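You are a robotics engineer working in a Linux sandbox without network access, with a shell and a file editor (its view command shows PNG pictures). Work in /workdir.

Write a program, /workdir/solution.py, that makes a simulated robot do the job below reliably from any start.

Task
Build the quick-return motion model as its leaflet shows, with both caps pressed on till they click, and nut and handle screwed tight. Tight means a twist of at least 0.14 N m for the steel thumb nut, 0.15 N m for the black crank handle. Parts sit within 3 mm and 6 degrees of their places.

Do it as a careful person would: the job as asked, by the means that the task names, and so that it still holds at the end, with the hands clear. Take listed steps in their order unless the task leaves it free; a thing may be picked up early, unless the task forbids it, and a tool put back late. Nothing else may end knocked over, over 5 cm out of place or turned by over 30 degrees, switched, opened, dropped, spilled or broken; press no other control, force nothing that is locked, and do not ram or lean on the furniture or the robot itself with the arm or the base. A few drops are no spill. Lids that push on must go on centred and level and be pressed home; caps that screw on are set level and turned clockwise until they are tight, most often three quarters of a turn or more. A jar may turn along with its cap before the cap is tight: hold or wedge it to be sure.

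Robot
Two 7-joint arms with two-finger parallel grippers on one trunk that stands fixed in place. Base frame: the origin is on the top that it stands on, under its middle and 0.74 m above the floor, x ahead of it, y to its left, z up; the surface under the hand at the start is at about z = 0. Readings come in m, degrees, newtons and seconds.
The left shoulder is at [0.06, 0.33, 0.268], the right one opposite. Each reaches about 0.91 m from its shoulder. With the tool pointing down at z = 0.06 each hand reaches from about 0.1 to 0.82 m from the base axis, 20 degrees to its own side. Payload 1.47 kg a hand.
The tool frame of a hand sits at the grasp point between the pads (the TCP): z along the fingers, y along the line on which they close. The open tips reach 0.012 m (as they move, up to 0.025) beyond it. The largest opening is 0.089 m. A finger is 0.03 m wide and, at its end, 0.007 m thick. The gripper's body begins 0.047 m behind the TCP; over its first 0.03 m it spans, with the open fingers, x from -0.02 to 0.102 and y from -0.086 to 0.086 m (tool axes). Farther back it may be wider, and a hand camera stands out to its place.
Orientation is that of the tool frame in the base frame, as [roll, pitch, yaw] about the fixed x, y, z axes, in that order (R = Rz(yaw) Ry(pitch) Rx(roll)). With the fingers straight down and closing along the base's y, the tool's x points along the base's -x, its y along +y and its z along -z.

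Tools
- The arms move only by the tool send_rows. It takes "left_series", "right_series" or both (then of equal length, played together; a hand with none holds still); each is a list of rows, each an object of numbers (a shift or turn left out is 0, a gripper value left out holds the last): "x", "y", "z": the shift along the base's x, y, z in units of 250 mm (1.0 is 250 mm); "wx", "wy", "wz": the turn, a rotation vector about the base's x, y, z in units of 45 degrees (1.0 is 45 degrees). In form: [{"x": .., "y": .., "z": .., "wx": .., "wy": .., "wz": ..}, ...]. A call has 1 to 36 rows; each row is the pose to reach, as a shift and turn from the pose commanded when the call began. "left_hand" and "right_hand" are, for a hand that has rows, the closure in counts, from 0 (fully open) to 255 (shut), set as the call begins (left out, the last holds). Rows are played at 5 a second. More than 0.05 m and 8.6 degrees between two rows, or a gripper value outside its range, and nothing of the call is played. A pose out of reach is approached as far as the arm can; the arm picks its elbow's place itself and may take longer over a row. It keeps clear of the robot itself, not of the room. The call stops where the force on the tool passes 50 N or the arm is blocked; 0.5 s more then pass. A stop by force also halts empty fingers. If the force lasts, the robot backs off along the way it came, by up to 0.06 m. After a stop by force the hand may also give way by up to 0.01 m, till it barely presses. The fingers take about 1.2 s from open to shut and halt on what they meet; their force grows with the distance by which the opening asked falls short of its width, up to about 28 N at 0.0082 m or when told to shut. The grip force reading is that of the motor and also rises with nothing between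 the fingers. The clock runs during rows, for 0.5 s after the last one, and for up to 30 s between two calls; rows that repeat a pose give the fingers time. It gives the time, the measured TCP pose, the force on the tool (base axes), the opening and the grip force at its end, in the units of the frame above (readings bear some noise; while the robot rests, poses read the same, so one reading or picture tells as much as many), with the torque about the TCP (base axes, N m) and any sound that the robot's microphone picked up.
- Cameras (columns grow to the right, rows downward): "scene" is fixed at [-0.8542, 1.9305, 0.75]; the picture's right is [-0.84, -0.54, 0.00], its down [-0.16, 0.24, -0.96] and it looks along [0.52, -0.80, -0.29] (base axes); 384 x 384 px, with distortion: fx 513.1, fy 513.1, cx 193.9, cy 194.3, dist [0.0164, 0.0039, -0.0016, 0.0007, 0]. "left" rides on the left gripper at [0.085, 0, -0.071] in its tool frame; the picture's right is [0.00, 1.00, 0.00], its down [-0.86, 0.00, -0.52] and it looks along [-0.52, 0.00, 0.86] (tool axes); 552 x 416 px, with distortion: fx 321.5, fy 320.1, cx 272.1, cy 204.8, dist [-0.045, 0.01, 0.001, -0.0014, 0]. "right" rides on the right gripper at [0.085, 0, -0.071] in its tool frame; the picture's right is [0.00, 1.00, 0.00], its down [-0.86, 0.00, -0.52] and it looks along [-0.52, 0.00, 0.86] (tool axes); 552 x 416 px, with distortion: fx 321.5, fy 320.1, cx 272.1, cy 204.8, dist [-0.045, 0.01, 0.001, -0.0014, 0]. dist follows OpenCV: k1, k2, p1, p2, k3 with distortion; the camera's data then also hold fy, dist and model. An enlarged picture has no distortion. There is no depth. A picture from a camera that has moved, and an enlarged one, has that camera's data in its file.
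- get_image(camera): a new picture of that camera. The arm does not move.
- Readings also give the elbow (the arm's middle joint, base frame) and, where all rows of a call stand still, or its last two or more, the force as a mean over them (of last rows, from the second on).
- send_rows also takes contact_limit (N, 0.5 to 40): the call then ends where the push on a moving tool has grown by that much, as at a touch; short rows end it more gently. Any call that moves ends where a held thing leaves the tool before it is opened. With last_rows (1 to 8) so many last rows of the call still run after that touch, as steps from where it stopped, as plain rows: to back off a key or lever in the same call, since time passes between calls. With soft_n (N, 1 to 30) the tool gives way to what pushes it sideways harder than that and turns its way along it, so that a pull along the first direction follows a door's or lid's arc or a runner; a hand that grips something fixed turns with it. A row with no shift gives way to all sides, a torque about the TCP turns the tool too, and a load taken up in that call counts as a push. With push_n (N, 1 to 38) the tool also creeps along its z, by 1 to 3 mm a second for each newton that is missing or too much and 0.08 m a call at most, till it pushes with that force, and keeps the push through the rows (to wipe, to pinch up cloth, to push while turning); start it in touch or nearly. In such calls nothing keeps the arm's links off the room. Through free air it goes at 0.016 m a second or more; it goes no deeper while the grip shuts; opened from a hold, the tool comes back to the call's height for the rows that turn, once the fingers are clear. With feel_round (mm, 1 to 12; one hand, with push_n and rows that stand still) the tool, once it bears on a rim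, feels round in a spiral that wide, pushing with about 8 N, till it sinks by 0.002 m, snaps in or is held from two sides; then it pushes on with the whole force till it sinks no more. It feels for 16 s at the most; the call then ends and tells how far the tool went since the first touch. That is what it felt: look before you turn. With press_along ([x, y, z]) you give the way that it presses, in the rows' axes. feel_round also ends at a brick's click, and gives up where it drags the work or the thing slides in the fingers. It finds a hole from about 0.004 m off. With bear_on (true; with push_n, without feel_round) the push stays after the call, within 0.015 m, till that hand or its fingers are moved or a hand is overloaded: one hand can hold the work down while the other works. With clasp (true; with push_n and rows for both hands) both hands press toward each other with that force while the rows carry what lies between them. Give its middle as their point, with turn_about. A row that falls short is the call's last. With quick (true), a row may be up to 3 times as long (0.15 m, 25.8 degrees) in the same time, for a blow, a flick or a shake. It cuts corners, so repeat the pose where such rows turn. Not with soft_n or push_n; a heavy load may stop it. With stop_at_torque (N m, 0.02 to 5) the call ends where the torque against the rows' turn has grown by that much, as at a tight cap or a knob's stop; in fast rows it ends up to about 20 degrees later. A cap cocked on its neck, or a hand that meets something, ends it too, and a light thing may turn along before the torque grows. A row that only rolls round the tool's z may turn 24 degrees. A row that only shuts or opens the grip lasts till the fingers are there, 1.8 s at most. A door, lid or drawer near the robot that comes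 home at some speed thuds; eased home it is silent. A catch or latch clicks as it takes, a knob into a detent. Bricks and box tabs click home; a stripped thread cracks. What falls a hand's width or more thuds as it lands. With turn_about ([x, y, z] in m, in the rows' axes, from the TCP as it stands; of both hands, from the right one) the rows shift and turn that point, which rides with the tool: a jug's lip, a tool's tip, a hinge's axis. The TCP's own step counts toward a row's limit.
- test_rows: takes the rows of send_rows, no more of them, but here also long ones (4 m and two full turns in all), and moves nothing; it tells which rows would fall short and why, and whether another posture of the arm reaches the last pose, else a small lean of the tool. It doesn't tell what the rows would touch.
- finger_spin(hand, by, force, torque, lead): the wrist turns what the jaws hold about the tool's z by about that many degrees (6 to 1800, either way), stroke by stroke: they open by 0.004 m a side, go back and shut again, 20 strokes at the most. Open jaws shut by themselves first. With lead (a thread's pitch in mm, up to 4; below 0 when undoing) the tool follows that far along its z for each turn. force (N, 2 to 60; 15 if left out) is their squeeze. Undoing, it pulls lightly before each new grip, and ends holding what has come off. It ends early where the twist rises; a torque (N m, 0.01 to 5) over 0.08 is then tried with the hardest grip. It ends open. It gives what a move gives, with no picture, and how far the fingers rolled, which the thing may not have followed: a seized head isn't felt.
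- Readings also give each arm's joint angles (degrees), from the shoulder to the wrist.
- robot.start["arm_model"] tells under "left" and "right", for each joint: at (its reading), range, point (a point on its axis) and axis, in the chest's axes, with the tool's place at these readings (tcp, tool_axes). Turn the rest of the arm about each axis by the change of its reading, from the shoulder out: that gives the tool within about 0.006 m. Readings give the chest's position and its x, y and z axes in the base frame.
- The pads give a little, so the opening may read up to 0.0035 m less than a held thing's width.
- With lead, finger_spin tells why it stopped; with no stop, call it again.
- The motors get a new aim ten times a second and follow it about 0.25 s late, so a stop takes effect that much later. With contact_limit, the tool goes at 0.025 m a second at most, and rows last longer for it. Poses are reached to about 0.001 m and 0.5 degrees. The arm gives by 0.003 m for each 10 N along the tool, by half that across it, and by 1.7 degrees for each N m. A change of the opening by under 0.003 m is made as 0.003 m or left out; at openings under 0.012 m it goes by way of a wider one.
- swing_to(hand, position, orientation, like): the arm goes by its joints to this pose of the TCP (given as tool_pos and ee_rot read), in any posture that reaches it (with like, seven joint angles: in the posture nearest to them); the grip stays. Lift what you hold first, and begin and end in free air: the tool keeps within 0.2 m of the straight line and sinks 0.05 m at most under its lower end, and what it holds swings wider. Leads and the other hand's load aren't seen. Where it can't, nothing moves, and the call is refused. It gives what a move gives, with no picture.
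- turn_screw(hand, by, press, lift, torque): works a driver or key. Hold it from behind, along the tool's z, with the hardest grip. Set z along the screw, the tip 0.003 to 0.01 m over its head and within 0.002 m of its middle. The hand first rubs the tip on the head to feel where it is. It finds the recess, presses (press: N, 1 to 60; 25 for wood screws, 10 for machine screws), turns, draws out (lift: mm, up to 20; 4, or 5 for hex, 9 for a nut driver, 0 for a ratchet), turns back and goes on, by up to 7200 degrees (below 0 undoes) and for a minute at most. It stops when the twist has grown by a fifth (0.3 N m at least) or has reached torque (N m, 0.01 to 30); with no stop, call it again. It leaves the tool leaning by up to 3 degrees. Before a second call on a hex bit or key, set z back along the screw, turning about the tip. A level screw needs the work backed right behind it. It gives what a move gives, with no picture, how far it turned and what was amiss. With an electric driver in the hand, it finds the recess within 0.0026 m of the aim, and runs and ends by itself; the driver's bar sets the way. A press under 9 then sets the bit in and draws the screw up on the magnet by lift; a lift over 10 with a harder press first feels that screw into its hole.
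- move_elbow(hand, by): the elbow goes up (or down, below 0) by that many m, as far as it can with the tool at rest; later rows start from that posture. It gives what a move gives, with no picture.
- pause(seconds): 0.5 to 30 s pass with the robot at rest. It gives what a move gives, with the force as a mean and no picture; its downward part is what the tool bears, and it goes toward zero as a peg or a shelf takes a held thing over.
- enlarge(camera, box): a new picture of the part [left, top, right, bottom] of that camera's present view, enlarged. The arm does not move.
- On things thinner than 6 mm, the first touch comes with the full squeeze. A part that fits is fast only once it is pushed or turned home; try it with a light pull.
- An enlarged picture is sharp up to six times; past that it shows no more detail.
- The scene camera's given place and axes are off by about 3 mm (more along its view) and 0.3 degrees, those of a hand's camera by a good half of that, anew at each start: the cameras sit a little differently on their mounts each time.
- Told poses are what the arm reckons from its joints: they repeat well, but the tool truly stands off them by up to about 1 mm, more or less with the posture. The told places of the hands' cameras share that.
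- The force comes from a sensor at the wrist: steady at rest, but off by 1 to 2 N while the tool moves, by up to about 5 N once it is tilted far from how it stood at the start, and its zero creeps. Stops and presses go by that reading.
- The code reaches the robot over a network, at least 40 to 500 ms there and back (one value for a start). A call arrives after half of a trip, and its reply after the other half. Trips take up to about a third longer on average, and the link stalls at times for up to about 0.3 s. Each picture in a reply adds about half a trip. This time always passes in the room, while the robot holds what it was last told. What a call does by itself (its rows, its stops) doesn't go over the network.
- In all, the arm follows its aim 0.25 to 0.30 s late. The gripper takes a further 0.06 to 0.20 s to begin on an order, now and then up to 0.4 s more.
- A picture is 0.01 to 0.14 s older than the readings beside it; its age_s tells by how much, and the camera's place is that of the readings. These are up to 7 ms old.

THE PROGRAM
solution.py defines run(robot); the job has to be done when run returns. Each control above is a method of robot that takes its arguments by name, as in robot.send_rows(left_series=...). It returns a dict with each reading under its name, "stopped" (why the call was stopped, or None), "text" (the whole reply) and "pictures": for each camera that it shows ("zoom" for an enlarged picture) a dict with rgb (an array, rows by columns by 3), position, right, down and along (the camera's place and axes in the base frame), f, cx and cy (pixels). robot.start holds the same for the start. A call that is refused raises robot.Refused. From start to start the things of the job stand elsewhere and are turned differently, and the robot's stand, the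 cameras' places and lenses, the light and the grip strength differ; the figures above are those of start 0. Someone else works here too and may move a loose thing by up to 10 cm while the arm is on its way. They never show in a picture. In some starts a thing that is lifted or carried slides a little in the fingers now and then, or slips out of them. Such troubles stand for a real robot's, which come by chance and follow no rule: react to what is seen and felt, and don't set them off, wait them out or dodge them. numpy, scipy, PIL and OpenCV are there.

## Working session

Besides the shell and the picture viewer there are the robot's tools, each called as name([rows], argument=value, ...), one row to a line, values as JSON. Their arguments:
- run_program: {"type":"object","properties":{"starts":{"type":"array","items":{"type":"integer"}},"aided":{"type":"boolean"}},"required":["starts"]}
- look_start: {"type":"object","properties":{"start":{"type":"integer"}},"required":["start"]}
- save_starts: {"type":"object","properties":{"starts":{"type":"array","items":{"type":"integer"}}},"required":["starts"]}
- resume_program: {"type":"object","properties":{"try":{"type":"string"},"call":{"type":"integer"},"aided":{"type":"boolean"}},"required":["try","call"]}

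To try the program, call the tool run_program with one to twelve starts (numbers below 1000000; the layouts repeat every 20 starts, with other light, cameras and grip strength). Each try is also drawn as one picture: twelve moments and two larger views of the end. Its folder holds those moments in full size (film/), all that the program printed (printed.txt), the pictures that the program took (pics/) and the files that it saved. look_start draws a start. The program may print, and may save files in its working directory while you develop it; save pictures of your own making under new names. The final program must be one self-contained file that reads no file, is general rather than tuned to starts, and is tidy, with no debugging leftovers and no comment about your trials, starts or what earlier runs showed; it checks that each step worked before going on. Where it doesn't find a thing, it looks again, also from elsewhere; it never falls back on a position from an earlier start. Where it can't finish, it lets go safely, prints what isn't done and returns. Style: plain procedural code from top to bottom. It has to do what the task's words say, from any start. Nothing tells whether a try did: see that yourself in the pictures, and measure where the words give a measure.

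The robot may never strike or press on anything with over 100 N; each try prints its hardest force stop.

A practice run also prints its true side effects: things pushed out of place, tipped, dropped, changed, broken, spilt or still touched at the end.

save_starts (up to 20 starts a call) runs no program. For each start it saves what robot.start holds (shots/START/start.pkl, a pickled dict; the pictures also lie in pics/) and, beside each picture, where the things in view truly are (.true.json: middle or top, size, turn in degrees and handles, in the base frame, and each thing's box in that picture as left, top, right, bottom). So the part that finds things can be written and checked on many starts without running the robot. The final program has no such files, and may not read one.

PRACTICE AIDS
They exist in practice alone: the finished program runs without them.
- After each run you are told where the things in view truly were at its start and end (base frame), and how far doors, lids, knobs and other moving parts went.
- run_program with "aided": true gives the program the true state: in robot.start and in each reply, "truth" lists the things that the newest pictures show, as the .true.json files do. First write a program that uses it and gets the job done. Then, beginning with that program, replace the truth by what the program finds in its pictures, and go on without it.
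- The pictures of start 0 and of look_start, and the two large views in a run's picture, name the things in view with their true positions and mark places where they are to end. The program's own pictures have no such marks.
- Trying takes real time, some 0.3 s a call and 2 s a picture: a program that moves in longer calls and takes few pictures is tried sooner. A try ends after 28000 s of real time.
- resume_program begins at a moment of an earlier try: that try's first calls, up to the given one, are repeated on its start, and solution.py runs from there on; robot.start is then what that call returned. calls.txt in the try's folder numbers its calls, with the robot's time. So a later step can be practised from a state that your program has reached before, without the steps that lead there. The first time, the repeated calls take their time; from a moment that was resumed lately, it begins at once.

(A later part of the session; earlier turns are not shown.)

```bash
cd /workdir && cat src/70_job.py
```

```text
# ---------------------------------------------------------------- the seats on the motion board

def placed(cell, kind):
    return [thing for thing in cell.things if thing.placed and thing.kind is kind]


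def seat_of(cell, kind, number):
    """Where the part belongs, as things now stand.

    marks: the points that decide the place; bases: the parts that carry them; depth: how far the part goes down
    from the first touch; lean: how far the tool may lean; short: how far the part may slide down by itself;
    proud: how high it stands till it is made fast; play: how far it may lie off along its own axes;
    sag, slant: how much lower and how far turned it may look while it is loose;
    entry, cant: the shift and turn with which it is first set on; hold_down: the force that steadies the slotted arm;
    release: how far the fingers open to let go.
    """
    def seat(at, level, angle, marks, depth, bases=(), **special):
        usual = dict(lean=32, short=2, proud=0, play=(0, 0, 0), sag=0, slant=5, entry=np.zeros(3), cant=np.eye(3),
                     hold_down=0, release=6)
        return Record(pose=cell.board.pose @ pose((*at, level), turn(Z, angle)), depth=depth, **usual | special,
                      marks=place(cell.board.pose, [(*spot, z) for spot, z in marks]),
                      bases=[thing for base in bases for thing in placed(cell, base)])

    def spot_on(base, point):
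        return place(inverse(cell.board.pose) @ placed(cell, base)[0].pose, point)[:2]

    on_board, fastener = cell.board.pose[:3, :2], dict(lean=8, short=0, play=(5, 5, 0), slant=10)
    if kind is WHEEL:
        return seat(AXLE, WHEEL_LEVEL, 90, [(AXLE, 33), (TIMING_HOLE, BOARD_TOP)], 16)
    if kind is PIN:
        hole = spot_on(WHEEL, (-33, 0, 8))
        return seat(TIMING_HOLE, 8, 0, [(hole, 27), (AXLE, 37)], 19, [WHEEL], lean=47, short=13,
                    entry=on_board @ (hole - TIMING_HOLE))
    if kind is RAIL:
        x = RAIL_TRACKS[number]
        return seat((x, RAIL_MIDDLE), BOARD_TOP, 90, [((x, RAIL_MIDDLE + y), 26) for y in (-48, 48)], 12)
    if kind is DOUBLE_ARROW:
        pegs = [(np.add(ARROW_PLACE, (0, y)), 23) for y in (-22, 22)]
        return seat(ARROW_PLACE, BOARD_TOP, 90, pegs, 9, lean=47, short=4)
    if kind is CURVED_ARROW:
        return seat(AXLE, BOARD_TOP, 0, [(polar(64, angle, AXLE), 23) for angle in (-125, -80)], 9, short=4, release=4)
    if kind is NUT:
        return seat(PIVOT, 45, 0, [(PIVOT, 53)], 10, proud=8, **fastener)
    crank = spot_on(WHEEL, (CRANK, 0, 38))
    if kind is ARM:
        return seat(PIVOT, ARM_LEVEL, heading(crank - PIVOT), [(PIVOT, 53), (crank, 53)], 20, [WHEEL])
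    if kind is HANDLE:
        return seat(crank, 47, 0, [(crank, 54)], 10, [WHEEL], proud=3, **fastener)
    tip = spot_on(ARM, (ARM_LENGTH, 0, 23))
    if kind is BLOCK:
        return seat(crank, ARM_LEVEL, heading(tip - PIVOT), [(crank, 53)], 20, [WHEEL, ARM], lean=17, short=5)
    ram = np.array([RAM_TRACK, 0]) if kind is RAM else spot_on(RAM, (0, 0, 44))
    linked = np.array([ram[0], tip[1] - np.sqrt(LINK_LENGTH ** 2 - (ram[0] - tip[0]) ** 2)])
    if kind is RAM:
        marks = [(tip, 57)] + [((x, linked[1]), 30) for x in RAIL_TRACKS]
        return seat(linked, BOARD_TOP, 90, marks, 14, [ARM], short=6, play=(10, 0, 0))
    if kind is LINK:
        return seat((tip + linked) / 2, LINK_LEVEL, heading(tip - linked), [(tip, 57), (ram, 57)], 17, [ARM, RAM],
                    entry=on_board @ (ram - linked), cant=turn(np.cross(on_board @ unit(tip - linked), Z), 4.5),
                    hold_down=15, sag=4, slant=9)
    if number == 0:
        return seat(tip, 52, 0, [(tip, 57)], 8, [ARM, LINK], proud=2, hold_down=34, **fastener)
    return seat(ram, 52, 0, [(ram, 57)], 8, [RAM], proud=2, **fastener)


def nearest_place(seat, frame):
    """The seat's pose, slid toward the frame as far as its play allows."""
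    return seat.pose @ pose(np.clip(place(inverse(seat.pose), frame[:3, 3]), np.negative(seat.play), seat.play))


def sits_on(seat, thing, distance):
    """Whether the part lies within the distance of its seat."""
    frame = nearest_place(seat, thing.pose)
    sag = np.clip(place(frame, thing.kind.model.centre)[2] - middle_of(thing)[2], 0, seat.sag)
    return same_pose(thing.kind, shifted(thing.pose, sag * Z), frame, distance, seat.slant)


def fit_built(thing, frame, views, others):
    """The merit and the pose of a part of the model that stood at the frame, and may have slid or turned as it is free to."""
    model, best = thing.kind.model, (-1, frame)
    spreads = ((2, 2, 1), (0.15, 0.15, 0.5)) if thing.kind is BOARD else ((1, 1, 0.7), (0.4, 0.4, 1.5))
    for step in (0, -1, 1, -2, 2, -3, 3, -4, 4)[:1 if thing.kind is BOARD else None]:
        guess = frame @ (pose(3 * step * X) if thing.kind is RAM else pose(axes=turn(Z, step * 100 / model.radius)))
        fit = refine(model, guess, views, (2, 1, 0.5, 0.3), others, belief(guess, *spreads))
        best = max(best, (support(model, fit, views, others).edges - 0.04 * (step != 0), fit), key=lambda pair: pair[0])
        if best[0] > 0.6:
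            break
    return best


def refit_assembly(cell, bases, views):
    """Fits the motion board and the given parts on it to the views; tells whether they are as expected.

    If the part that was fitted last is amiss, its step is opened again.
    """
    built = [thing for thing in standing(cell) if thing.placed or thing is cell.board]

    def fit_all(shift):
        poses, merits = {thing: shifted(thing.pose, shift) for thing in built}, []
        for thing in [cell.board] + bases:
            others = [(other.kind.model, poses[other]) for other in built if other is not thing and other.placed]
            merit, frame = fit_built(thing, poses[thing], views, others)
            change = frame @ inverse(poses[thing])
            poses.update({other: change @ poses[other] for other in (built if thing is cell.board else [thing])})
            merits.append(merit)
        return merits[1:] or merits, poses

    merits, poses = fit_all(np.zeros(3))
    if np.mean(merits) < 0.45:
        merits, poses = max([(merits, poses)] + [fit_all(shift) for shift in (3 * X, -3 * X, 3 * Y, -3 * Y)],
                            key=lambda fit: np.mean(fit[0]))
    if min(merits) > 0.28:
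        for thing, frame in poses.items():
            thing.pose = frame
    elif len(bases) > 1 and bases[-1] is cell.latest and merits[0] > 0.45:
        cell.latest.placed = False
    return min(merits) > 0.28


def views_of_seat(cell, hand, tool, marks, margin):
    """Two pictures of the marks from poses near the given one of the tool."""
    ahead, options = unit(tool[:3, 0] * (1, 1, 0)), []
    points = (marks[:, None] + 6 * np.array([X, -X, Y, -Y, Z / 2, -Z])).reshape(-1, 3)
    for x, y, z in itertools.product(range(-75, 76, 25), (0, -25, 25, -45, 45, -70, 70), (20, 45, 75)):
        stop = shifted(tool, x * ahead + y * np.cross(Z, ahead) + z * Z)
        options.append((1.5 * share_in_view(hand, stop, points) - np.linalg.norm((x, y, z)) / 300, hand, stop))
    return two_views(cell, options, marks, margin, 4.5)


def find_board_again(cell):
    x, y = cell.board.pose[:2, 3]
    for spots in ([(x + 50, y - 90, 0), (x + 50, y + 90, 0)], [(380, cell.middle + y, 20) for y in (-250, 0, 250)]):
        if find_board(cell, overviews(cell, spots)):
            return True
    return False


# ---------------------------------------------------------------- fitting the parts

FASTENERS, TIGHT, PITCH = (CAP, NUT, HANDLE), 0.22, 1.0


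def seating_now(cell, hand, seat):
    """The way to seat the part as it is held, with more leeway than when the grasp was chosen."""
    seat = altered(seat, short=seat.short + 2, lean=seat.lean + 6)
    return seating(hand, hand.load.kind, hand.in_hand, hand.grip_width, seat,
                   surroundings(standing(cell), seat.pose[:3, 3]), reach_checker(cell))


def canted(seat, tool):
    return turned_about(tool, seat.pose[:3, 3], seat.cant)


def line_up(cell, hand, number):
    """Brings the held part to just above its seat; gives the seat and the tool's pose at it, or None."""
    def tool_at_seat():
        return seat.pose @ way.alike @ inverse(hand.in_hand)

    kind = hand.load.kind
    seat = seat_of(cell, kind, number)
    way = seating_now(cell, hand, seat)
    if way is None:
        return None
    views = views_of_seat(cell, hand, shifted(tool_at_seat(), seat.depth * Z), seat.marks, 24)
    if len(views) < 2:
        return None
    if not refit_assembly(cell, seat.bases, views):
        find_board_again(cell)
        return None
    seat = seat_of(cell, kind, number)
    above = seat.entry + (seat.depth + 5) * Z
    if not travel(cell, hand, shifted(tool_at_seat(), above + 10 * Z), tool_at_seat()):
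        return None
    measure_load(cell, hand)
    way = seating_now(cell, hand, seat)
    if way is None:
        return None
    tool, seat.short = tool_at_seat(), way.short
    if turn_size(tool[:3, :3] @ hand.tool[:3, :3].T) > 3 and not travel(cell, hand, shifted(tool, above + 10 * Z), tool):
        return None
    return (seat, tool) if adjust(cell, hand, shifted(canted(seat, tool), above)) else None


def wiggle(cell, hand, angle):
    """Turns the held part a little about its axis and back, pressing it lightly down."""
    axes, middle = hand.tool[:3, :3], place(hand.tool @ hand.in_hand, (0, 0, 0))
    move(cell, hand, turned_about(hand.tool, middle, turn(Z, angle)), 1, push_n=3, press_along=[0, 0, -1],
         stop_at_torque=0.08)
    move(cell, hand, turned_about(hand.tool, middle, axes @ hand.tool[:3, :3].T), 1, rest=8, push_n=4,
         press_along=[0, 0, -1])


def probe(cell, hand, goal, shifts):
    """Lowers the held part to the goal, shifted by the first of the shifts with which it doesn't land on something.

    It gives that shift, or None.
    """
    rise = (hand.tool[2, 3] - goal[2, 3]) * Z
    for shift in shifts:
        if np.any(shift):
            adjust(cell, hand, shifted(goal, shift + rise))
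        if advance(cell, hand, shifted(goal, shift), -Z, 20, 6) < 1.6:
            return shift
        adjust(cell, hand, shifted(goal, shift + rise))
    return None


def set_in(cell, hand, seat, tool):
    """Starts a part that has two things to join: it enters the one that can move, and draws it into line with the other."""
    along, across = 1.7 * seat.pose[:3, :2].T
    shifts = [0 * along, along, -along, 2 * along, -2 * along]
    first = probe(cell, hand, shifted(canted(seat, tool), seat.entry + 13 * Z), shifts[:3] + [across, -across] + shifts[3:])
    if first is None:
        return False
    adjust(cell, hand, shifted(canted(seat, tool), first + 13 * Z))
    if hand.load.kind is LINK:
        second = probe(cell, hand, shifted(canted(seat, tool), first + 8 * Z), shifts)
        return second is not None and adjust(cell, hand, shifted(tool, first + second + 8 * Z))
    return True


def slide_on(cell, hand, seat, tool):
    """Lowers the held part onto its seat, feeling for it if it catches; tells whether it went on.

    The pins that take the link and the caps give way to feeling, so for them a fresh look is tried first.
    """
    def height():
        return hand.tool[2, 3] - tool[2, 3] - seat.short - seat.proud

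    kind = hand.load.kind
    if (kind is LINK or np.linalg.norm(seat.entry) > 0.4) and not set_in(cell, hand, seat, tool):
        return False
    advance(cell, hand, shifted(tool, (seat.short - 2) * Z), -Z, 30, 5)
    for _ in range(2):
        if height() > 2:
            press(cell, hand, 10, 10)
        if height() > 3 and (kind not in (LINK, CAP) or cell.misses > 1):
            press(cell, hand, 10, 1, feel_round=3)
    for angle in (8, -8) if kind is BLOCK else ():
        if -0.5 < height() < 4:
            wiggle(cell, hand, angle)
    return height() < 2.5


def steady_arm(cell, hand, seat):
    """Has the other hand bear on the slotted arm beside its pivot, so that it can't tip when its far end is pressed."""
    helper, way = other_hand(cell, hand), seating_now(cell, hand, seat)
    joints = reach(cell, hand, seat.pose @ way.alike @ inverse(hand.in_hand), hand.width, spare=SPARE)
    angle = None if joints is None else steadying(hand, joints, hand.width, helper, bearing_postures(cell, helper))
    if angle is None or not travel(cell, helper, bearing_pose(cell, angle, HOVER), bearing_pose(cell, angle, 0), 1):
        return False
    if not refit_assembly(cell, [], [look(cell, helper, place(cell.board.pose, [(*PIVOT, 40)]), 50, 3.5)]):
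        find_board_again(cell)
        return False
    set_fingers(cell, helper, 0)
    helper.bearing = True
    if not adjust(cell, helper, bearing_pose(cell, angle, 30)):
        return False
    advance(cell, helper, bearing_pose(cell, angle, -2), -Z, 14, 8)
    for force in (8, 15, 22, 27, 31, 34):
        if force <= seat.hold_down:
            bear_down(cell, helper, force)
    return abs(helper.tool[2, 3] - bearing_pose(cell, angle, 0)[2, 3]) < 3 and helper.force[2] > seat.hold_down - 8


def press_on(cell, hand, seat):
    """Presses on the top of a cap with the finger tips till it clicks; tells whether it did."""
    top = pose(place(seat.pose, (0, 0, 13)) + finger_tip(0) * Z, pointing_down(heading(hand.tool[:3, 0])))
    move(cell, hand, shifted(hand.tool, 28 * Z), 5)
    set_fingers(cell, hand, 0)
    if adjust(cell, hand, shifted(top, 10 * Z)):
        hand.bearing = True
        advance(cell, hand, shifted(top, -2 * Z), -Z, 14, 4)
        for force in (8, 12, 16, 20, 24, 28, 31, 34, 37):
            if "snap" not in cell.heard:
                bear_down(cell, hand, force)
    return "snap" in cell.heard


def screw_on(cell, hand, level):
    """Turns the held nut or handle down to about the level of the tool; tells whether it got tight."""
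    release(hand)
    for _ in range(6):
        reply = take_readings(cell, cell.robot.finger_spin(hand=hand.name, by=1800, force=25, torque=TIGHT, lead=PITCH))
        if reply["stopped"] or hand.tool[2, 3] < level - 3:
            return "torque" in str(reply["stopped"])
    return False


def true_pose(cell, thing, frame, views):
    """The pose of a part on the model that the views bear out best, from the given one upward, and its merit."""
    model = thing.kind.model
    others = [(other.kind.model, other.pose) for other in standing(cell) if other.placed and other is not thing]
    guesses = [shifted(frame, rise * Z) for rise in (0, 4, 8, 13)]
    if model.radius > 30:
        guesses += [turned_about(frame, place(frame, (end, *model.centre[1:])), turn(frame[:3, 1], side * 450 / model.radius))
                    for end, side in zip(model.bounds[:, 0], (-0.5, 0.5))]
    guesses += [frame @ pose(x * X) for x in (-7, -3.5, 3.5, 7) if thing.kind is RAM]
    fits = [refine(model, guess, views, (2, 1, 0.5, 0.3), others, belief(guess, (2, 2, 2), (2, 2, 3))) for guess in guesses]
    merits = [support(model, fit, views, others).edges - 0.03 * (number > 0) for number, fit in enumerate(fits)]
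    return fits[np.argmax(merits)], max(merits)


def check_seated(cell, hand, thing, seat):
    """Looks whether the part sits on its seat, and notes where it is; one that felt tight has the benefit of the doubt."""
    kind = thing.kind
    views = views_of_seat(cell, hand, shifted(hand.tool, -45 * Z), place(seat.pose, kind.cloud[::len(kind.cloud) // 9]), 8)
    thing.pose, merit = true_pose(cell, thing, seat.pose, views) if len(views) == 2 else (seat.pose, 0)
    if merit < 0.3:
        thing.pose = seat.pose
        return kind in FASTENERS
    if not sits_on(seat, thing, 2.8):
        return False
    frame = nearest_place(seat, thing.pose)
    others = [(other.kind.model, other.pose) for other in standing(cell) if other.placed]
    thing.pose = refine(kind.model, frame, views, (2, 1, 0.5, 0.3), others, belief(frame, (1.5, 1.5, 0.1), (0.1, 0.1, 2)))
    return True


def attach(cell, hand, number):
    """Puts the held part on, makes it fast and lets go; gives its seat, or None if it didn't go on."""
    kind, aim = hand.load.kind, line_up(cell, hand, number)
    if aim is None:
        return None
    seat, tool = aim
    cell.heard = ""
    if not slide_on(cell, hand, seat, tool) and "snap" not in cell.heard:
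        cell.misses += 1
        move(cell, hand, shifted(hand.tool, (seat.depth + 20) * Z), 4)
        measure_load(cell, hand)
        return None
    seat.fast = kind not in (NUT, HANDLE) or screw_on(cell, hand, tool[2, 3])
    let_go(cell, hand, hand.grip_width + seat.release)
    if kind is CAP:
        seat.fast = press_on(cell, hand, seat)
    lift_off(cell, hand)
    return seat


def install(cell, hand, number):
    """Fits the held part, with the other hand's help where it is needed, and notes whether it sits as it should."""
    thing, helper = hand.load, other_hand(cell, hand)
    seat = seat_of(cell, thing.kind, number)
    seat = attach(cell, hand, number) if not seat.hold_down or steady_arm(cell, hand, seat) else None
    if helper.bearing:
        lift_off(cell, helper)
    if seat is not None and seat.fast:
        thing.pose = seat.pose
        thing.placed = thing.kind is CAP or check_seated(cell, hand, thing, seat)


def fetch(cell, thing, seat):
    """Finds the part and picks it up, or shifts it if it can't be picked up; tells whether there is still hope."""
    if not locate(cell, thing):
        return False
    kind, frame = thing.kind, nearest_place(seat, thing.pose)
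    if kind not in FASTENERS and sits_on(seat, thing, 2.2):
        thing.pose, thing.placed = frame, True
        return True
    plan = plan_pick(cell, thing, seat)
    if not cell.cramped and (plan is None or plan.hand.fumbles) and \
            min(np.linalg.norm((middle_of(thing) - hand.points[0])[:2]) for hand in cell.hands) < 260:
        cell.cramped = True
        plan = plan_pick(cell, thing, seat)
    if plan is None:
        return shove(cell, thing)
    if not grip(cell, thing, plan):
        plan.hand.fumbles += 1
        return True
    if kind in (NUT, HANDLE) and same_pose(kind, thing.pose, frame, 7, 15):
        take_readings(cell, cell.robot.finger_spin(hand=plan.hand.name, by=-1800, force=40, lead=-PITCH))
    lift(cell, plan.hand)
    return True


def next_move(cell, thing, number):
    """Does what the part's state calls for; tells whether there is still hope of fitting it."""
    hand, seat = holder_of(cell, thing), seat_of(cell, thing.kind, number)
    busy = next((arm for arm in cell.hands if arm.load not in (None, thing)), None)
    if busy is not None:
        put_down(cell, busy)
    elif hand is None:
        return fetch(cell, thing, seat)
    elif seating_now(cell, hand, seat) is not None:
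        install(cell, hand, number)
    elif abs(hand.in_hand[1, 2]) < 0.5 or not hand_over(cell, hand, seat):
        put_down(cell, hand)
    return True


STEPS = ((WHEEL, 0), (PIN, 0), (ARM, 0), (BLOCK, 0), (RAIL, 0), (RAIL, 1), (RAM, 0), (LINK, 0), (CAP, 0), (CAP, 1),
         (HANDLE, 0), (NUT, 0), (DOUBLE_ARROW, 0), (CURVED_ARROW, 0))


def open_steps(cell):
    """The steps of the leaflet that are still to do, in its order."""
    return [(kind, number) for kind, number in STEPS if len(placed(cell, kind)) <= number]


def fit_part(cell, kind, number):
    """Fetches a part of the kind and fits it, trying again after a mishap; tells whether the work can go on."""
    thing = min((thing for thing in cell.things if thing.kind is kind and not thing.placed),
                key=lambda thing: thing.pose is None)
    cell.misses, cell.spots, cell.shoved, cell.cramped = 0, [], [], False
    for hand in cell.hands:
        hand.fumbles = 0
    for attempt in range(24):
        for hand in cell.hands if attempt % 6 == 0 else ():
            hand.shunned.clear()
        try:
            if not next_move(cell, thing, number):
                break
        except Slip as slip:
            clear_after_slip(cell, *slip.args)
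        except cell.robot.Refused:
            continue
        if (kind, number) not in open_steps(cell)[:1]:
            cell.latest = thing if thing.placed else None
            return True
    return False


def clear_away(cell):
    """Puts down what a hand still holds, and takes both hands back from the work."""
    for hand in sorted(cell.hands, key=lambda hand: not hand.bearing):
        hand.shunned.clear()
        with contextlib.suppress(Slip, cell.robot.Refused):
            if hand.bearing:
                lift_off(cell, hand)
            for _ in range(4):
                if hand.load is not None:
                    put_down(cell, hand)
            for goal in parking_poses(hand):
                if travel(cell, hand, goal):
                    break


def run(robot):
    cell = new_cell(robot)
    if take_stock(cell):
        for _ in range(len(STEPS) + 6):
            if not open_steps(cell) or not fit_part(cell, *open_steps(cell)[0]):
                break
    clear_away(cell)
    if open_steps(cell):
        print("Not fitted:", ", ".join(kind.name for kind, _ in open_steps(cell)))
    else:
        print("The model is built: both caps clicked, and the nut and the handle are tight.")
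```

```bash
cd /workdir && cat dev/q22.py; cat dev/q21.py; cat dev/t_log.py; cat dev/build.sh; cat dev/odd.sh
```

```text
exec(open('/workdir/dev/lib.py').read())
cell=cell_at('040_start65/c0162.pkl'); h=cell.hands[0]
def own(h,j):
    c,r,t=arm_balls(h,j); _,pts,ax=arm_chain(h,j); e=hand_points(h,t,OPEN)
    d=np.linalg.norm(c-pts[1],axis=1); n=len(c)
    up=np.linspace(pts[1],pts[2],8)
    tail=c[n-9:]
    return 'sh %s  up %.0f  hand-sh %.0f hand-up %.0f room %.0f'%(d[n-9:].round(),np.linalg.norm(tail[:,None]-up,axis=2).min(),np.linalg.norm(e-pts[1],axis=1).min(),np.linalg.norm(e[:,None]-up,axis=2).min(),room_gap(cell,h,j,OPEN))
def rpy(p,a): return pose(p,Rotation.from_euler('xyz',a,degrees=True).as_matrix())
L=[('blocked at',rpy((191.4,304.2,140.3),(-179.9,-20.7,-131))),('bad',rpy((174.2,292.7,118.8),(-179.9,-20.7,-131))),('bad',rpy((151.1,258.7,75.5),(180,0,-32))),('bad',rpy((170.6,288.3,70.2),(180,-30,-33))),
('good',rpy((155,256.9,73.9),(180,15,-32.3))),('stuck',rpy((144,262.5,139.9),(180,15,-32.2))),('good',rpy((158.3,297,30.4),(-135.1,0,73.8))),('good',rpy((190.5,278.5,120),(180,-20.9,-158.3))),('good',rpy((188,273,307.6),(180,-21,-160.8)))]
for n,T in L:
    print(n,T[:3,3])
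    for over in (0,1):
        for tw in (0,35,-35,70,-70):
            j=posture(h,T,rough_posture(h,T,tw,over))
            if j is not None and room_gap(cell,h,j,OPEN)>0: print('   ',j.round(),own(h,j)); break
# a part put next to an arm's foot
import sys; seeds=range(int(sys.argv[1]),int(sys.argv[2])); sys.argv=sys.argv[:1]
exec(open('/workdir/dev/drop.py').read())
for seed in seeds:
    rng=np.random.default_rng(seed); s=int(rng.integers(20)); cell=cell_of(s); cell.robot=Mock(cell); cell.want=0; step=int(rng.integers(len(STEPS)))
    for k,n in STEPS[:step]:
        th=[t for t in cell.things if t.kind is k and not t.placed][0]; th.pose=seat_of(cell,k,n).pose; th.placed=True
    k,n=STEPS[step]; th=[t for t in cell.things if t.kind is k and not t.placed][0]; others=[o for o in standing(cell) if o is not th]; ar=surroundings(others)
    foot=cell.hands[int(middle_of(th)[1]<cell.middle)].points[0]*(1,1,0) if rng.uniform()<0.8 else np.zeros(3)
    for _ in range(3000):
        p=foot+turn(Z,rng.uniform(-65,65))@X*rng.uniform(80,135); R=turn(Z,rng.uniform(0,360))@(turn(X,90) if k is PIN else np.eye(3)); T=pose(p*(1,1,0)-R@k.model.centre,R); T=shifted(T,-Z*height_over_floor(others,k,T)); pts=place(T,k.cloud[::3]); fl=floor_under(others,pts)
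        if np.linalg.norm((pts-foot)[:,:2],axis=1).min()>70 and np.ptp(fl)==0 and fl[0]<9 and cKDTree(ar.points[ar.points[:,2]>fl[0]+0.5][:,:2]).query(pts[:,:2])[0].min()>4: th.pose=T; break
    else: continue
    OUT.clear(); t=time.time(); at=middle_of(th).round(); signal.alarm(150)
    try: r=fit_part(cell,k,n)
    except Late: r='LATE'
    signal.alarm(0); o=[]
    for x in OUT:
        if x not in o[-4:]: o.append(x)
    print(seed,'ok' if r is True else 'FAIL %s'%r,'L%d'%s,k.name,at[:2],'r%.0f'%np.linalg.norm((at-foot)[:2]),'%.0fs'%(time.time()-t),' '.join(o)[:170],flush=True)

# ---- dev only
import pickle,time,sys,os,traceback
np.set_printoptions(precision=1,suppress=True,linewidth=200)
DEV=Record(n=0,calls=0,truth={},cell=None,t=0.0,pics=0,stop=None,depth=0,only=None,at=None)
TN={'motion board':BOARD,'parts board':TRAY,'blue crank wheel':WHEEL,'orange timing pin':PIN,'yellow slotted arm':ARM,'brass slide block':BLOCK,'guide rail':RAIL,'green ram':RAM,'black link':LINK,'curved red arrow':CURVED_ARROW,'double red arrow':DOUBLE_ARROW,'white push cap':CAP,'steel thumb nut':NUT,'black crank handle':HANDLE}
KINDS={k.name:k for k in list(TN.values())+[REST,HOLDER]}
LOG=open('log.txt','w',buffering=1)
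def say(*a): print('%4d %4.0f'%(DEV.calls,DEV.t),*a,file=LOG)
class Spy:
    def __init__(s,r): s.r=r; s.start=r.start; s.Refused=r.Refused
    def __getattr__(s,n):
        f=getattr(s.r,n)
        def g(**k):
            try: r=f(**k)
            except s.Refused as e: say('   REFUSED',n,str(e)[:200]); raise
            DEV.calls+=1; DEV.t=r.get('time',DEV.t); DEV.last=r
            if 'truth' in r:
                ts=r['truth']; DEV.truth=ts['things'] if isinstance(ts,dict) else ts
            extra={x:r[x] for x in r if x.split('_')[0] not in ('left','right','chest') and 'joints allow' not in x and x not in ('time','text','pictures','truth','stopped','chest position','chest axes','head pan, tilt')}
            hp=(extra.get('hardest press of base, trunk or arm so far'),extra.get('stops so far'))
            if getattr(DEV,'hp',(None,None))==hp: extra.pop('hardest press of base, trunk or arm so far',0); extra.pop('stops so far',0)
            DEV.hp=hp
            if (r.get('stopped') or extra or n=='finger_spin' or 'push_n' in k) and n!='enlarge':
                h=k.get('hand') or ('left' if 'left_series' in k else 'right')
                say('   .',n,{x:v for x,v in k.items() if 'series' not in x and x not in ('like','position','orientation','press_along','soft_n','bear_on')},'|',(r.get('stopped') or '').replace('the force on the tool changed by as much as was asked','TOUCH').split('; the commanded')[0].replace('stopped in ','')[:160],{x:str(v)[:200] for x,v in extra.items() if not x.startswith('stopped')},'at',np.array(r[h+'_tool_pos'])*1000,'F',r[h+'_contact_force'],'M',r[h+'_moment'],'w %.1f'%(r[h+'_gripper_width']*1000),'rot',r[h+'_ee_rot'],r[h+'_joint angles'] if any('leant' in x for x in r) else '')
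                if n=='finger_spin': say('     ',[l for l in r['text'].split('\n') if not l.startswith(('left_','right_','chest','time','head'))])
            return r
        return g
def true_err(kind,frame):
    p=place(frame,kind.model.centre); tr=[t for t in DEV.truth if TN.get(t['name']) is kind]
    if not tr: return 'tilt %.0f'%tilt_of(frame)
    t=min(tr,key=lambda t:np.linalg.norm(np.array(t['centre'])*1000-p))
    return 'err %s tilt %.0f/%s'%(p-np.array(t['centre'])*1000,tilt_of(frame),t.get('tilt'))
def snap(name,views,items,others=()):
    ims=[]
    for v in views:
        k=min(1.5,620/v.rgb.shape[1]); im=cv2.resize(np.clip(v.rgb[:,:,::-1].astype(np.float32)*(0.75+0.25*v.free[...,None]),0,255).astype(np.uint8),None,fx=k,fy=k,interpolation=cv2.INTER_AREA)
        for m,T in items:
            i,o=edges_in_view(m,T,v,others,3000); px=(project(v,place(T,m.edge[i]))[0]+.5)*k-.5
            for p,q in zip(px,o): cv2.circle(im,(int(p[0]*16),int(p[1]*16)),11,(0,0,255) if q else (0,255,0),-1,cv2.LINE_AA,4)
        ims.append(im)
    if ims:
        H=max(i.shape[0] for i in ims); cv2.imwrite('s%04d_%s.jpg'%(DEV.calls,name.replace(' ','_')),np.hstack([cv2.copyMakeBorder(i,0,H-i.shape[0],0,4,0) for i in ims]))
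def keep(name,views,**k):
    pickle.dump(dict(views=[dict(jpg=cv2.imencode('.png',np.clip(v.rgb.astype(np.float32)*0.7,0,255).astype(np.uint8))[1],camera=v.camera,focal=v.focal,centre=v.centre,free=cv2.imencode('.png',v.free)[1],distance=v.distance) for v in views],truth=DEV.truth,**k),open('k%04d_%s.pkl'%(DEV.calls,name.replace(' ','_')),'wb'))
def state_of(cell): return [(t.kind.name,None if t.pose is None else t.pose.copy(),t.placed) for t in cell.things]
def wrap(name):
    def deco(w):
        f=globals()[name]; globals()[name]=lambda *a,**k:w(f,*a,**k)
    return deco
@wrap('photograph')
def _(f,*a):
    v=f(*a); DEV.views=getattr(DEV,'views',[])[-1:]+[v]; return v
@wrap('support')
def _(f,*a):
    DEV.fit=f(*a); return DEV.fit
@wrap('take_stock')
def _(f,cell):
    t=time.process_time(); r=f(cell); say('stock',r,'cpu %.0f'%(time.process_time()-t),'board',cell.board.pose[:3,3],'%.1f'%heading(cell.board.pose[:3,0]),'leaf',cell.leaflet[:2,3],[h.mount[:3,3]-LENS for h in cell.hands])
    return r
@wrap('find_leaflet')
def _(f,views,*a):
    keep('survey',views); return f(views,*a)
@wrap('inspect')
def _(f,cell,thing):
    t=time.process_time(); st=state_of(cell); r=f(cell,thing); fit=support(thing.kind.model,thing.pose,DEV.views)
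    say(' inspect',thing.kind.name,r,middle_of(thing),'s%.2f'%fit.score,true_err(thing.kind,thing.pose),'cpu %.1f'%(time.process_time()-t))
    snap('insp_'+thing.kind.name,DEV.views,[(thing.kind.model,thing.pose)]); keep('insp_'+thing.kind.name,DEV.views,state=st,index=cell.things.index(thing),pose=thing.pose); return r
@wrap('plan_pick')
def _(f,cell,thing,seat):
    t=time.process_time(); p=f(cell,thing,seat)
    say(' plan',None if p is None else '%s cost %.2f open +%d pitch %.0f lean %.0f yaw %.0f at %s'%(p.hand.name,p.cost,p.opening-p.width,lean_of(p.frame),lean_of(thing.pose@p.frame),heading((thing.pose@p.frame)[:3,0]),place(p.frame,(0,0,finger_tip(p.width)))),'cpu %.1f'%(time.process_time()-t)); return p
@wrap('grip')
def _(f,cell,thing,plan):
    r=f(cell,thing,plan); say(' grip',r,'w %.1f/%.1f'%(plan.hand.width,plan.width)); return r
@wrap('measure_load')
def _(f,cell,hand):
    old=getattr(hand,'in_hand',None); t=time.process_time(); r=f(cell,hand)
    if True:
        k=hand.load.kind; v=DEV.views[-1]
        say('  load e%.2f'%support(k.model,hand.in_hand,[v]).edges,'d',(place(hand.in_hand,k.model.centre)-place(old,k.model.centre)).round(2).tolist(),Rotation.from_matrix(hand.in_hand[:3,:3]@old[:3,:3].T).as_rotvec(degrees=True),true_err(k,hand.tool@hand.in_hand),'cpu %.1f'%(time.process_time()-t))
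        snap('load_'+k.name,[v],[(k.model,hand.in_hand)]); keep('load_'+k.name,[v],kind=k.name,old=old,pose=hand.in_hand,width=hand.width,tool=hand.tool)
    else: say('  LOST')
    return r
@wrap('refit_assembly')
def _(f,cell,bases,views):
    old={t:t.pose for t in [cell.board]+bases}; t0=time.process_time(); st=state_of(cell); r=f(cell,bases,views); pl=[(t.kind.model,t.pose) for t in cell.things if t.placed]
    say('  seat',r,*['%s e%.2f d%s'%(t.kind.name[-5:],support(t.kind.model,t.pose,views,[o for o in pl if o[1] is not t.pose]).edges,middle_of(t)-place(old[t],t.kind.model.centre)) for t in old],'cpu %.1f'%(time.process_time()-t0))
    snap('seat',views,[(t.kind.model,t.pose) for t in old],pl); keep('seat',views,state=st,bases=[cell.things.index(b) for b in bases]); return r
@wrap('advance')
def _(f,cell,hand,*a):
    r=f(cell,hand,*a); say('  advance left %.1f'%r,'F',hand.force,'off',(hand.tool[:2,3]-a[0][:2,3]).round(2).tolist()); return r
@wrap('travel')
def _(f,cell,hand,goal,*a):
    n=len(hand.shunned); r=f(cell,hand,goal,*a)
    if not r and len(hand.shunned)>n: say('  TRAVEL FAILED',hand.name,hand.tool[:3,3],'->',goal[:3,3],'lean %.0f yaw %.0f'%(lean_of(goal),heading(goal[:3,0])))
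    return r
@wrap('check_seated')
def _(f,cell,hand,thing,seat):
    r=f(cell,hand,thing,seat); say(' seated',r,'e%.2f'%DEV.fit.edges,'d',middle_of(thing)-place(seat.pose,thing.kind.model.centre),'truth vs seat',true_err(thing.kind,seat.pose))
    snap('seated_'+thing.kind.name,DEV.views,[(thing.kind.model,thing.pose)]); keep('seated_'+thing.kind.name,DEV.views,state=state_of(cell),index=cell.things.index(thing),seat=seat.pose); return r
@wrap('put_down')
def _(f,cell,hand):
    r=f(cell,hand); say(' put_down',r,hand.tool[:3,3],'lean %.0f'%lean_of(hand.tool)); return r
@wrap('slide_on')
def _(f,cell,hand,seat,tool):
    r=f(cell,hand,seat,tool); say('  slide_on',r,'short',seat.short,'height %.1f'%(hand.tool[2,3]-tool[2,3]-seat.short),'goal z %.1f'%tool[2,3],true_err(hand.load.kind,seat.pose)); return r
def checkpoint(cell,name):
    pickle.dump(dict(things=state_of(cell),cell={k:v for k,v in vars(cell).items() if k not in ('robot','hands','things','board','latest')},hands=[{k:v for k,v in vars(h).items() if k!='load'} for h in cell.hands],calls=DEV.calls),open(name,'wb'))
def restore(cell,name):
    d=pickle.load(open(name,'rb')); vars(cell).update(d['cell']); DEV.calls=DEV.at or d['calls']
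    cell.things=[Record(kind=KINDS[n],pose=p,placed=q) for n,p,q in d['things']]; cell.board=[t for t in cell.things if t.kind is BOARD][0]
    for h,v in zip(cell.hands,d['hands']): vars(h).update(v)
@wrap('fit_part')
def _(f,cell,kind,number):
    if len(placed(cell,kind))>number: return True
    if DEV.only is not None and kind not in DEV.only: return DEV.stop is None
    checkpoint(cell,'c%04d.pkl'%DEV.calls); say('STEP',kind.name,number); r=f(cell,kind,number)
    if not r: say('FAILED',kind.name)
    return r and kind is not DEV.stop
if os.path.exists('/workdir/dev/conf.py'): exec(open('/workdir/dev/conf.py').read())
@wrap('run')
def _(f,robot):
    robot=Spy(robot); t=time.time()
    if getattr(DEV,'resume',None):
        st=robot.start; robot.start=dict(pickle.load(open('/workdir/shots/0/start.pkl','rb')),**{k:v for k,v in st.items() if k!='pictures'})
        globals()['take_stock']=lambda cell:(restore(cell,DEV.resume),take_readings(cell,st),True)[-1]
    try: f(robot)
    except Exception: say(traceback.format_exc()); print('CRASH')
    say('END real %.0f cpu %.0f rss %d'%(time.time()-t,time.process_time(),__import__('resource').getrusage(0).ru_maxrss/1000))
@wrap('adjust')
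def _(f,cell,hand,goal):
    r=f(cell,hand,goal); say('  adjust',r,'res',(hand.tool[:3,3]-goal[:3,3]).round(2).tolist(),'%.2f'%turn_size(hand.tool[:3,:3]@goal[:3,:3].T)); return r
@wrap('press_on')
def _(f,cell,hand,seat):
    r=f(cell,hand,seat); say('  press_on',r,'height %.1f'%(hand.tool[2,3]-finger_tip(0)-seat.pose[2,3]-13)); return r
@wrap('steady_arm')
def _(f,cell,hand,seat):
    r=f(cell,hand,seat); hand=other_hand(cell,hand); say('  steady',r,hand.name,'height %.1f'%(hand.tool[2,3]-finger_tip(0)-placed(cell,ARM)[0].pose[2,3]-8),hand.force); return r
@wrap('true_pose')
def _(f,cell,thing,frame,views):
    r=f(cell,thing,frame,views); say('  true_pose e%.2f'%r[1],'d',place(r[0],thing.kind.model.centre)-place(frame,thing.kind.model.centre),Rotation.from_matrix(r[0][:3,:3]@frame[:3,:3].T).as_rotvec(degrees=True),true_err(thing.kind,r[0]),'arm',[t.get('tilt') for t in DEV.truth if 'slotted' in t['name']]); return r
@wrap('screw_on')
def _(f,cell,hand,*a):
    z=hand.tool[2,3]; r=f(cell,hand,*a); say('  screw_on',r,'sank %.1f'%(z-hand.tool[2,3])); return r
for nm in ('clear_after_slip','hand_over','shove','find_board_again','locate','set_in'):
    @wrap(nm)
    def _(f,*a,nm=nm):
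        r=f(*a)
        if nm not in ('locate','set_in') or not r: say(' '+nm.upper(),r)
        return r
#!/bin/bash
cd /workdir; cat src/*.py "$@" > solution.py; python3 -m py_compile solution.py && wc -l solution.py
#!/bin/bash
# anomalies of runs
for r in "$@"; do echo "== $r"; awk '/STEP/{step=$0; shown=0} /False|FAILED|SLIP|SHOVE|HAND_OVER|FIND_BOARD|put_down|leant|left the tool|Traceback|Error|blocked|plan None|END/{ if(!shown){print step; shown=1}; print }' /workdir/runs/$r/log.txt | sed "s/ cpu [0-9.]*$//; s/  */ /g" | cut -c1-${W:-130} | awk '{k=$3 $4 $5 $6; if(k==last){n++} else {if(n>1)print "   (x" n ")"; n=1; print}; last=k}' | head -${N:-25}; done
```

```bash
cd /workdir && ls runs | tail -8; grep -v adjust runs/041*/log.txt | cut -c1-260 | head -70; python3 dev/q22.py
```

```text
039_start76
040_start65
040_start83
040_start87
040_start88
040_start97
040_start98
041_start65
 162    0 STEP slide block 0
 166  256  inspect slide block True [194.2 252.7  11.4] s0.69 err [ 0.2 -0.3  0.4] tilt 34/33 cpu 1.2
 166  256  plan left cost 5.97 open +7 pitch 45 lean 27 yaw -26 at [ 0.   6.7 11. ] cpu 1.4
 168  263  grip False w 88.4/20.0
 172  270  inspect slide block False [194.2 252.7  11.4] s0.00 err [ 50.2 -53.3   6.4] tilt 34/0 cpu 2.8
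 184  294  inspect slide block True [143.7 305.8   5.2] s0.56 err [-0.3 -0.2  0.2] tilt 0/0 cpu 1.4
 184  294  plan None cpu 3.3
 184  294  plan None cpu 3.5
 189  316   advance left 0.6 F [-0.2  1.2  1.1] off [0.3, -0.46]
 190  319    . send_rows {'push_n': 4} |  {} at [158.3 297.   30.4] F [0.7, 0.7, 4.9] M [-0.15, -0.12, 0.13] w 0.0 rot [-135.1, -0.1, 73.8] 
 191  327    . send_rows {'push_n': 4} |  {} at [158.1 248.3  30.5] F [1.2, 0.2, 5.4] M [-0.11, 0.0, 0.12] w 0.0 rot [-135.1, 0.1, 73.8] 
 194  332  SHOVE True
 198  344    REFUSED swing_to it found no way there; nothing moved
 198  344    REFUSED swing_to it found no way there; nothing moved
 198  344    REFUSED swing_to it found no way there; nothing moved
 199  347    REFUSED swing_to it found no way there; nothing moved
 200  354    . send_rows {'contact_limit': 8} | row 27 (left hand): the arm was blocked (arm near the robot's body) {'stops so far': '1'} at [191.4 304.2 140.3] F [0.0, 0.7, 0.4] M [-0.08, -0.02, 0.03] w 88.4 rot [-179.9, -20.7, -131.0] 
 200  354   TRAVEL FAILED left [191.4 304.2 140.3] -> [174.2 292.7 118.8] lean 21 yaw -131
 202  360  inspect slide block True [146.9 261.3   5.5] s0.62 err [0.9 0.3 0.5] tilt 0/0 cpu 2.0
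 202  360  plan left cost 3.55 open +18 pitch 0 lean 0 yaw -32 at [-0.  -5.   4.5] cpu 1.4
 202  360    REFUSED swing_to it found no way there; nothing moved
 202  360    REFUSED swing_to it found no way there; nothing moved
 203  366    . swing_to {'hand': 'left'} |  {'stops so far': '1'} at [188.  272.9 218.5] F [-0.1, 0.5, 0.1] M [-0.07, -0.03, 0.03] w 88.4 rot [180.0, -21.0, -160.8] 
 203  366    REFUSED swing_to it found no way there; nothing moved
 203  366    REFUSED swing_to it found no way there; nothing moved
 203  366    REFUSED swing_to it found no way there; nothing moved
 204  368    REFUSED swing_to it found no way there; nothing moved
 204  368   TRAVEL FAILED left [188.1 273.1 307.6] -> [151.1 258.7  75.5] lean 0 yaw -32
 204  368  grip False w 88.4/20.0
 204  368    REFUSED swing_to it found no way there; nothing moved
 204  368    REFUSED swing_to it found no way there; nothing moved
 208  388    . swing_to {'hand': 'left'} |  {'stops so far': '1'} at [190.5 278.5 120. ] F [-0.3, 0.7, 0.0] M [-0.1, -0.06, 0.05] w 88.4 rot [179.9, -20.9, -158.3] 
 209  388  inspect slide block True [147.3 261.2   6.1] s0.61 err [1.3 0.2 1.1] tilt 0/0 cpu 1.7
 209  388  plan left cost 4.79 open +18 pitch 15 lean 15 yaw -32 at [0.  9.3 4.9] cpu 2.0
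 209  388    REFUSED swing_to it found no way there; nothing moved
 210  394    . swing_to {'hand': 'left'} |  {'stops so far': '1'} at [190.5 278.5 218.1] F [-0.2, 0.5, -0.2] M [-0.07, -0.04, 0.03] w 88.4 rot [-180.0, -20.8, -158.3] 
 210  394    REFUSED swing_to it found no way there; nothing moved
 213  401    . send_rows {'left_hand': 146} |  {'stops so far': '1'} at [155.  256.9  73.9] F [0.0, 0.6, 0.0] M [-0.1, -0.01, 0.03] w 38.0 rot [-180.0, 15.0, -32.3] 
 216  408   advance left -0.5 F [0.2 0.5 0.3] off [0.1, -0.31]
 217  409  grip True w 19.9/20.0
 220  414   load e0.73 d [0.18, 0.01, 0.61] [ 0.   0.4 -0. ] err [ 0.5 -0.3  0.5] tilt 0/0 cpu 0.3
 220  414    REFUSED swing_to it found no way there; nothing moved
 220  414    REFUSED swing_to it found no way there; nothing moved
 221  417    . swing_to {'hand': 'left'} |  {'stops so far': '1'} at [144.  262.5 139.9] F [0.0, 0.2, -0.1] M [-0.02, -0.03, 0.01] w 19.9 rot [-180.0, 15.2, -32.2] 
 221  417    REFUSED swing_to it found no way there; nothing moved
 221  417    REFUSED swing_to it found no way there; nothing moved
 221  417    REFUSED swing_to it found no way there; nothing moved
 221  417    REFUSED swing_to it found no way there; nothing moved
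 221  417    REFUSED swing_to it found no way there; nothing moved
 221  417    REFUSED swing_to it found no way there; nothing moved
 221  417    REFUSED swing_to it found no way there; nothing moved
 221  417    REFUSED swing_to it found no way there; nothing moved
 221  417    REFUSED swing_to it found no way there; nothing moved
 221  417    REFUSED swing_to it found no way there; nothing moved
 221  417    REFUSED swing_to it found no way there; nothing moved
 221  417    REFUSED swing_to it found no way there; nothing moved
 221  417    REFUSED swing_to it found no way there; nothing moved
 221  417   TRAVEL FAILED left [144.  262.5 139.9] -> [321.6 -13.8 106. ] lean 15 yaw 14
 221  417    REFUSED swing_to it found no way there; nothing moved
 221  417    REFUSED swing_to it found no way there; nothing moved
 221  417    REFUSED swing_to it found no way there; nothing moved
 221  417    REFUSED swing_to it found no way there; nothing moved
 221  417    REFUSED swing_to it found no way there; nothing moved
 221  417    REFUSED swing_to it found no way there; nothing moved
 221  417    REFUSED swing_to it found no way there; nothing moved
 221  417    REFUSED swing_to it found no way there; nothing moved
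 221  417    REFUSED swing_to it found no way there; nothing moved
 221  417    REFUSED swing_to it found no way there; nothing moved
 221  417    REFUSED swing_to it found no way there; nothing moved
 221  417    REFUSED swing_to it found no way there; nothing moved
blocked at [191.4 304.2 140.3]
    [ -11.  -59.    0.  173.   13.   82. -146.] sh [169. 153. 147. 151. 164. 166. 159. 162. 162.]  up 111  hand-sh 96 hand-up 96 room 27
    [ -15.  -12.    0.  154. -166.  -57.   25.] sh [227. 227. 233. 246. 264. 256. 219. 184. 162.]  up 162  hand-sh 96 hand-up 96 room 27
bad [174.2 292.7 118.8]
    [ -14.  -12.    0.  158. -165.  -52.   24.] sh [212. 209. 213. 223. 240. 232. 197. 164. 147.]  up 147  hand-sh 93 hand-up 93 room 9
bad [151.1 258.7  75.5]
    [ -16.  -33.   35.  171. -151.  -41.  139.] sh [175. 161. 157. 162. 175. 170. 144. 127. 131.]  up 117  hand-sh 88 hand-up 88 room 9
bad [170.6 288.3  70.2]
good [155.  256.9  73.9]
    [ -42.  -13.   70.  158. -164.  -43.  160.] sh [214. 211. 216. 227. 244. 237. 206. 178. 168.]  up 154  hand-sh 116 hand-up 116 room 36
stuck [144.  262.5 139.9]
    [  1. -79.  35. 173.  27.  97. -28.] sh [169. 153. 146. 150. 163. 162. 148. 145. 141.]  up 110  hand-sh 82 hand-up 82 room 23
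    [  -8.  -23.   35.  157. -167.  -58.  163.] sh [216. 214. 219. 230. 247. 239. 201. 164. 141.]  up 141  hand-sh 82 hand-up 82 room 23
good [158.3 297.   30.4]
    [ 17.  -1.   0. 164.   1.  62.  90.] sh [196. 189. 190. 199. 214. 223. 228. 239. 244.]  up 139  hand-sh 153 hand-up 153 room 7
    [-13.  40.  35. 139. 161. -55. -64.] sh [271. 280. 294. 312. 334. 329. 295. 262. 244.]  up 195  hand-sh 153 hand-up 153 room 7
good [190.5 278.5 120. ]
    [   6.  -49.    0.  173.   10.   75. -156.] sh [171. 156. 150. 154. 168. 172. 169. 176. 179.]  up 113  hand-sh 91 hand-up 91 room 33
    [ -34.   -6.   35.  151. -166.  -54.   12.] sh [235. 236. 245. 259. 277. 270. 233. 199. 179.]  up 170  hand-sh 91 hand-up 91 room 33
good [188.  273.  307.6]
    [   6.  -53.    0.  143.    9.  108. -153.] sh [258. 265. 277. 294. 315. 312. 287. 265. 239.]  up 186  hand-sh 100 hand-up 100 room 51
```

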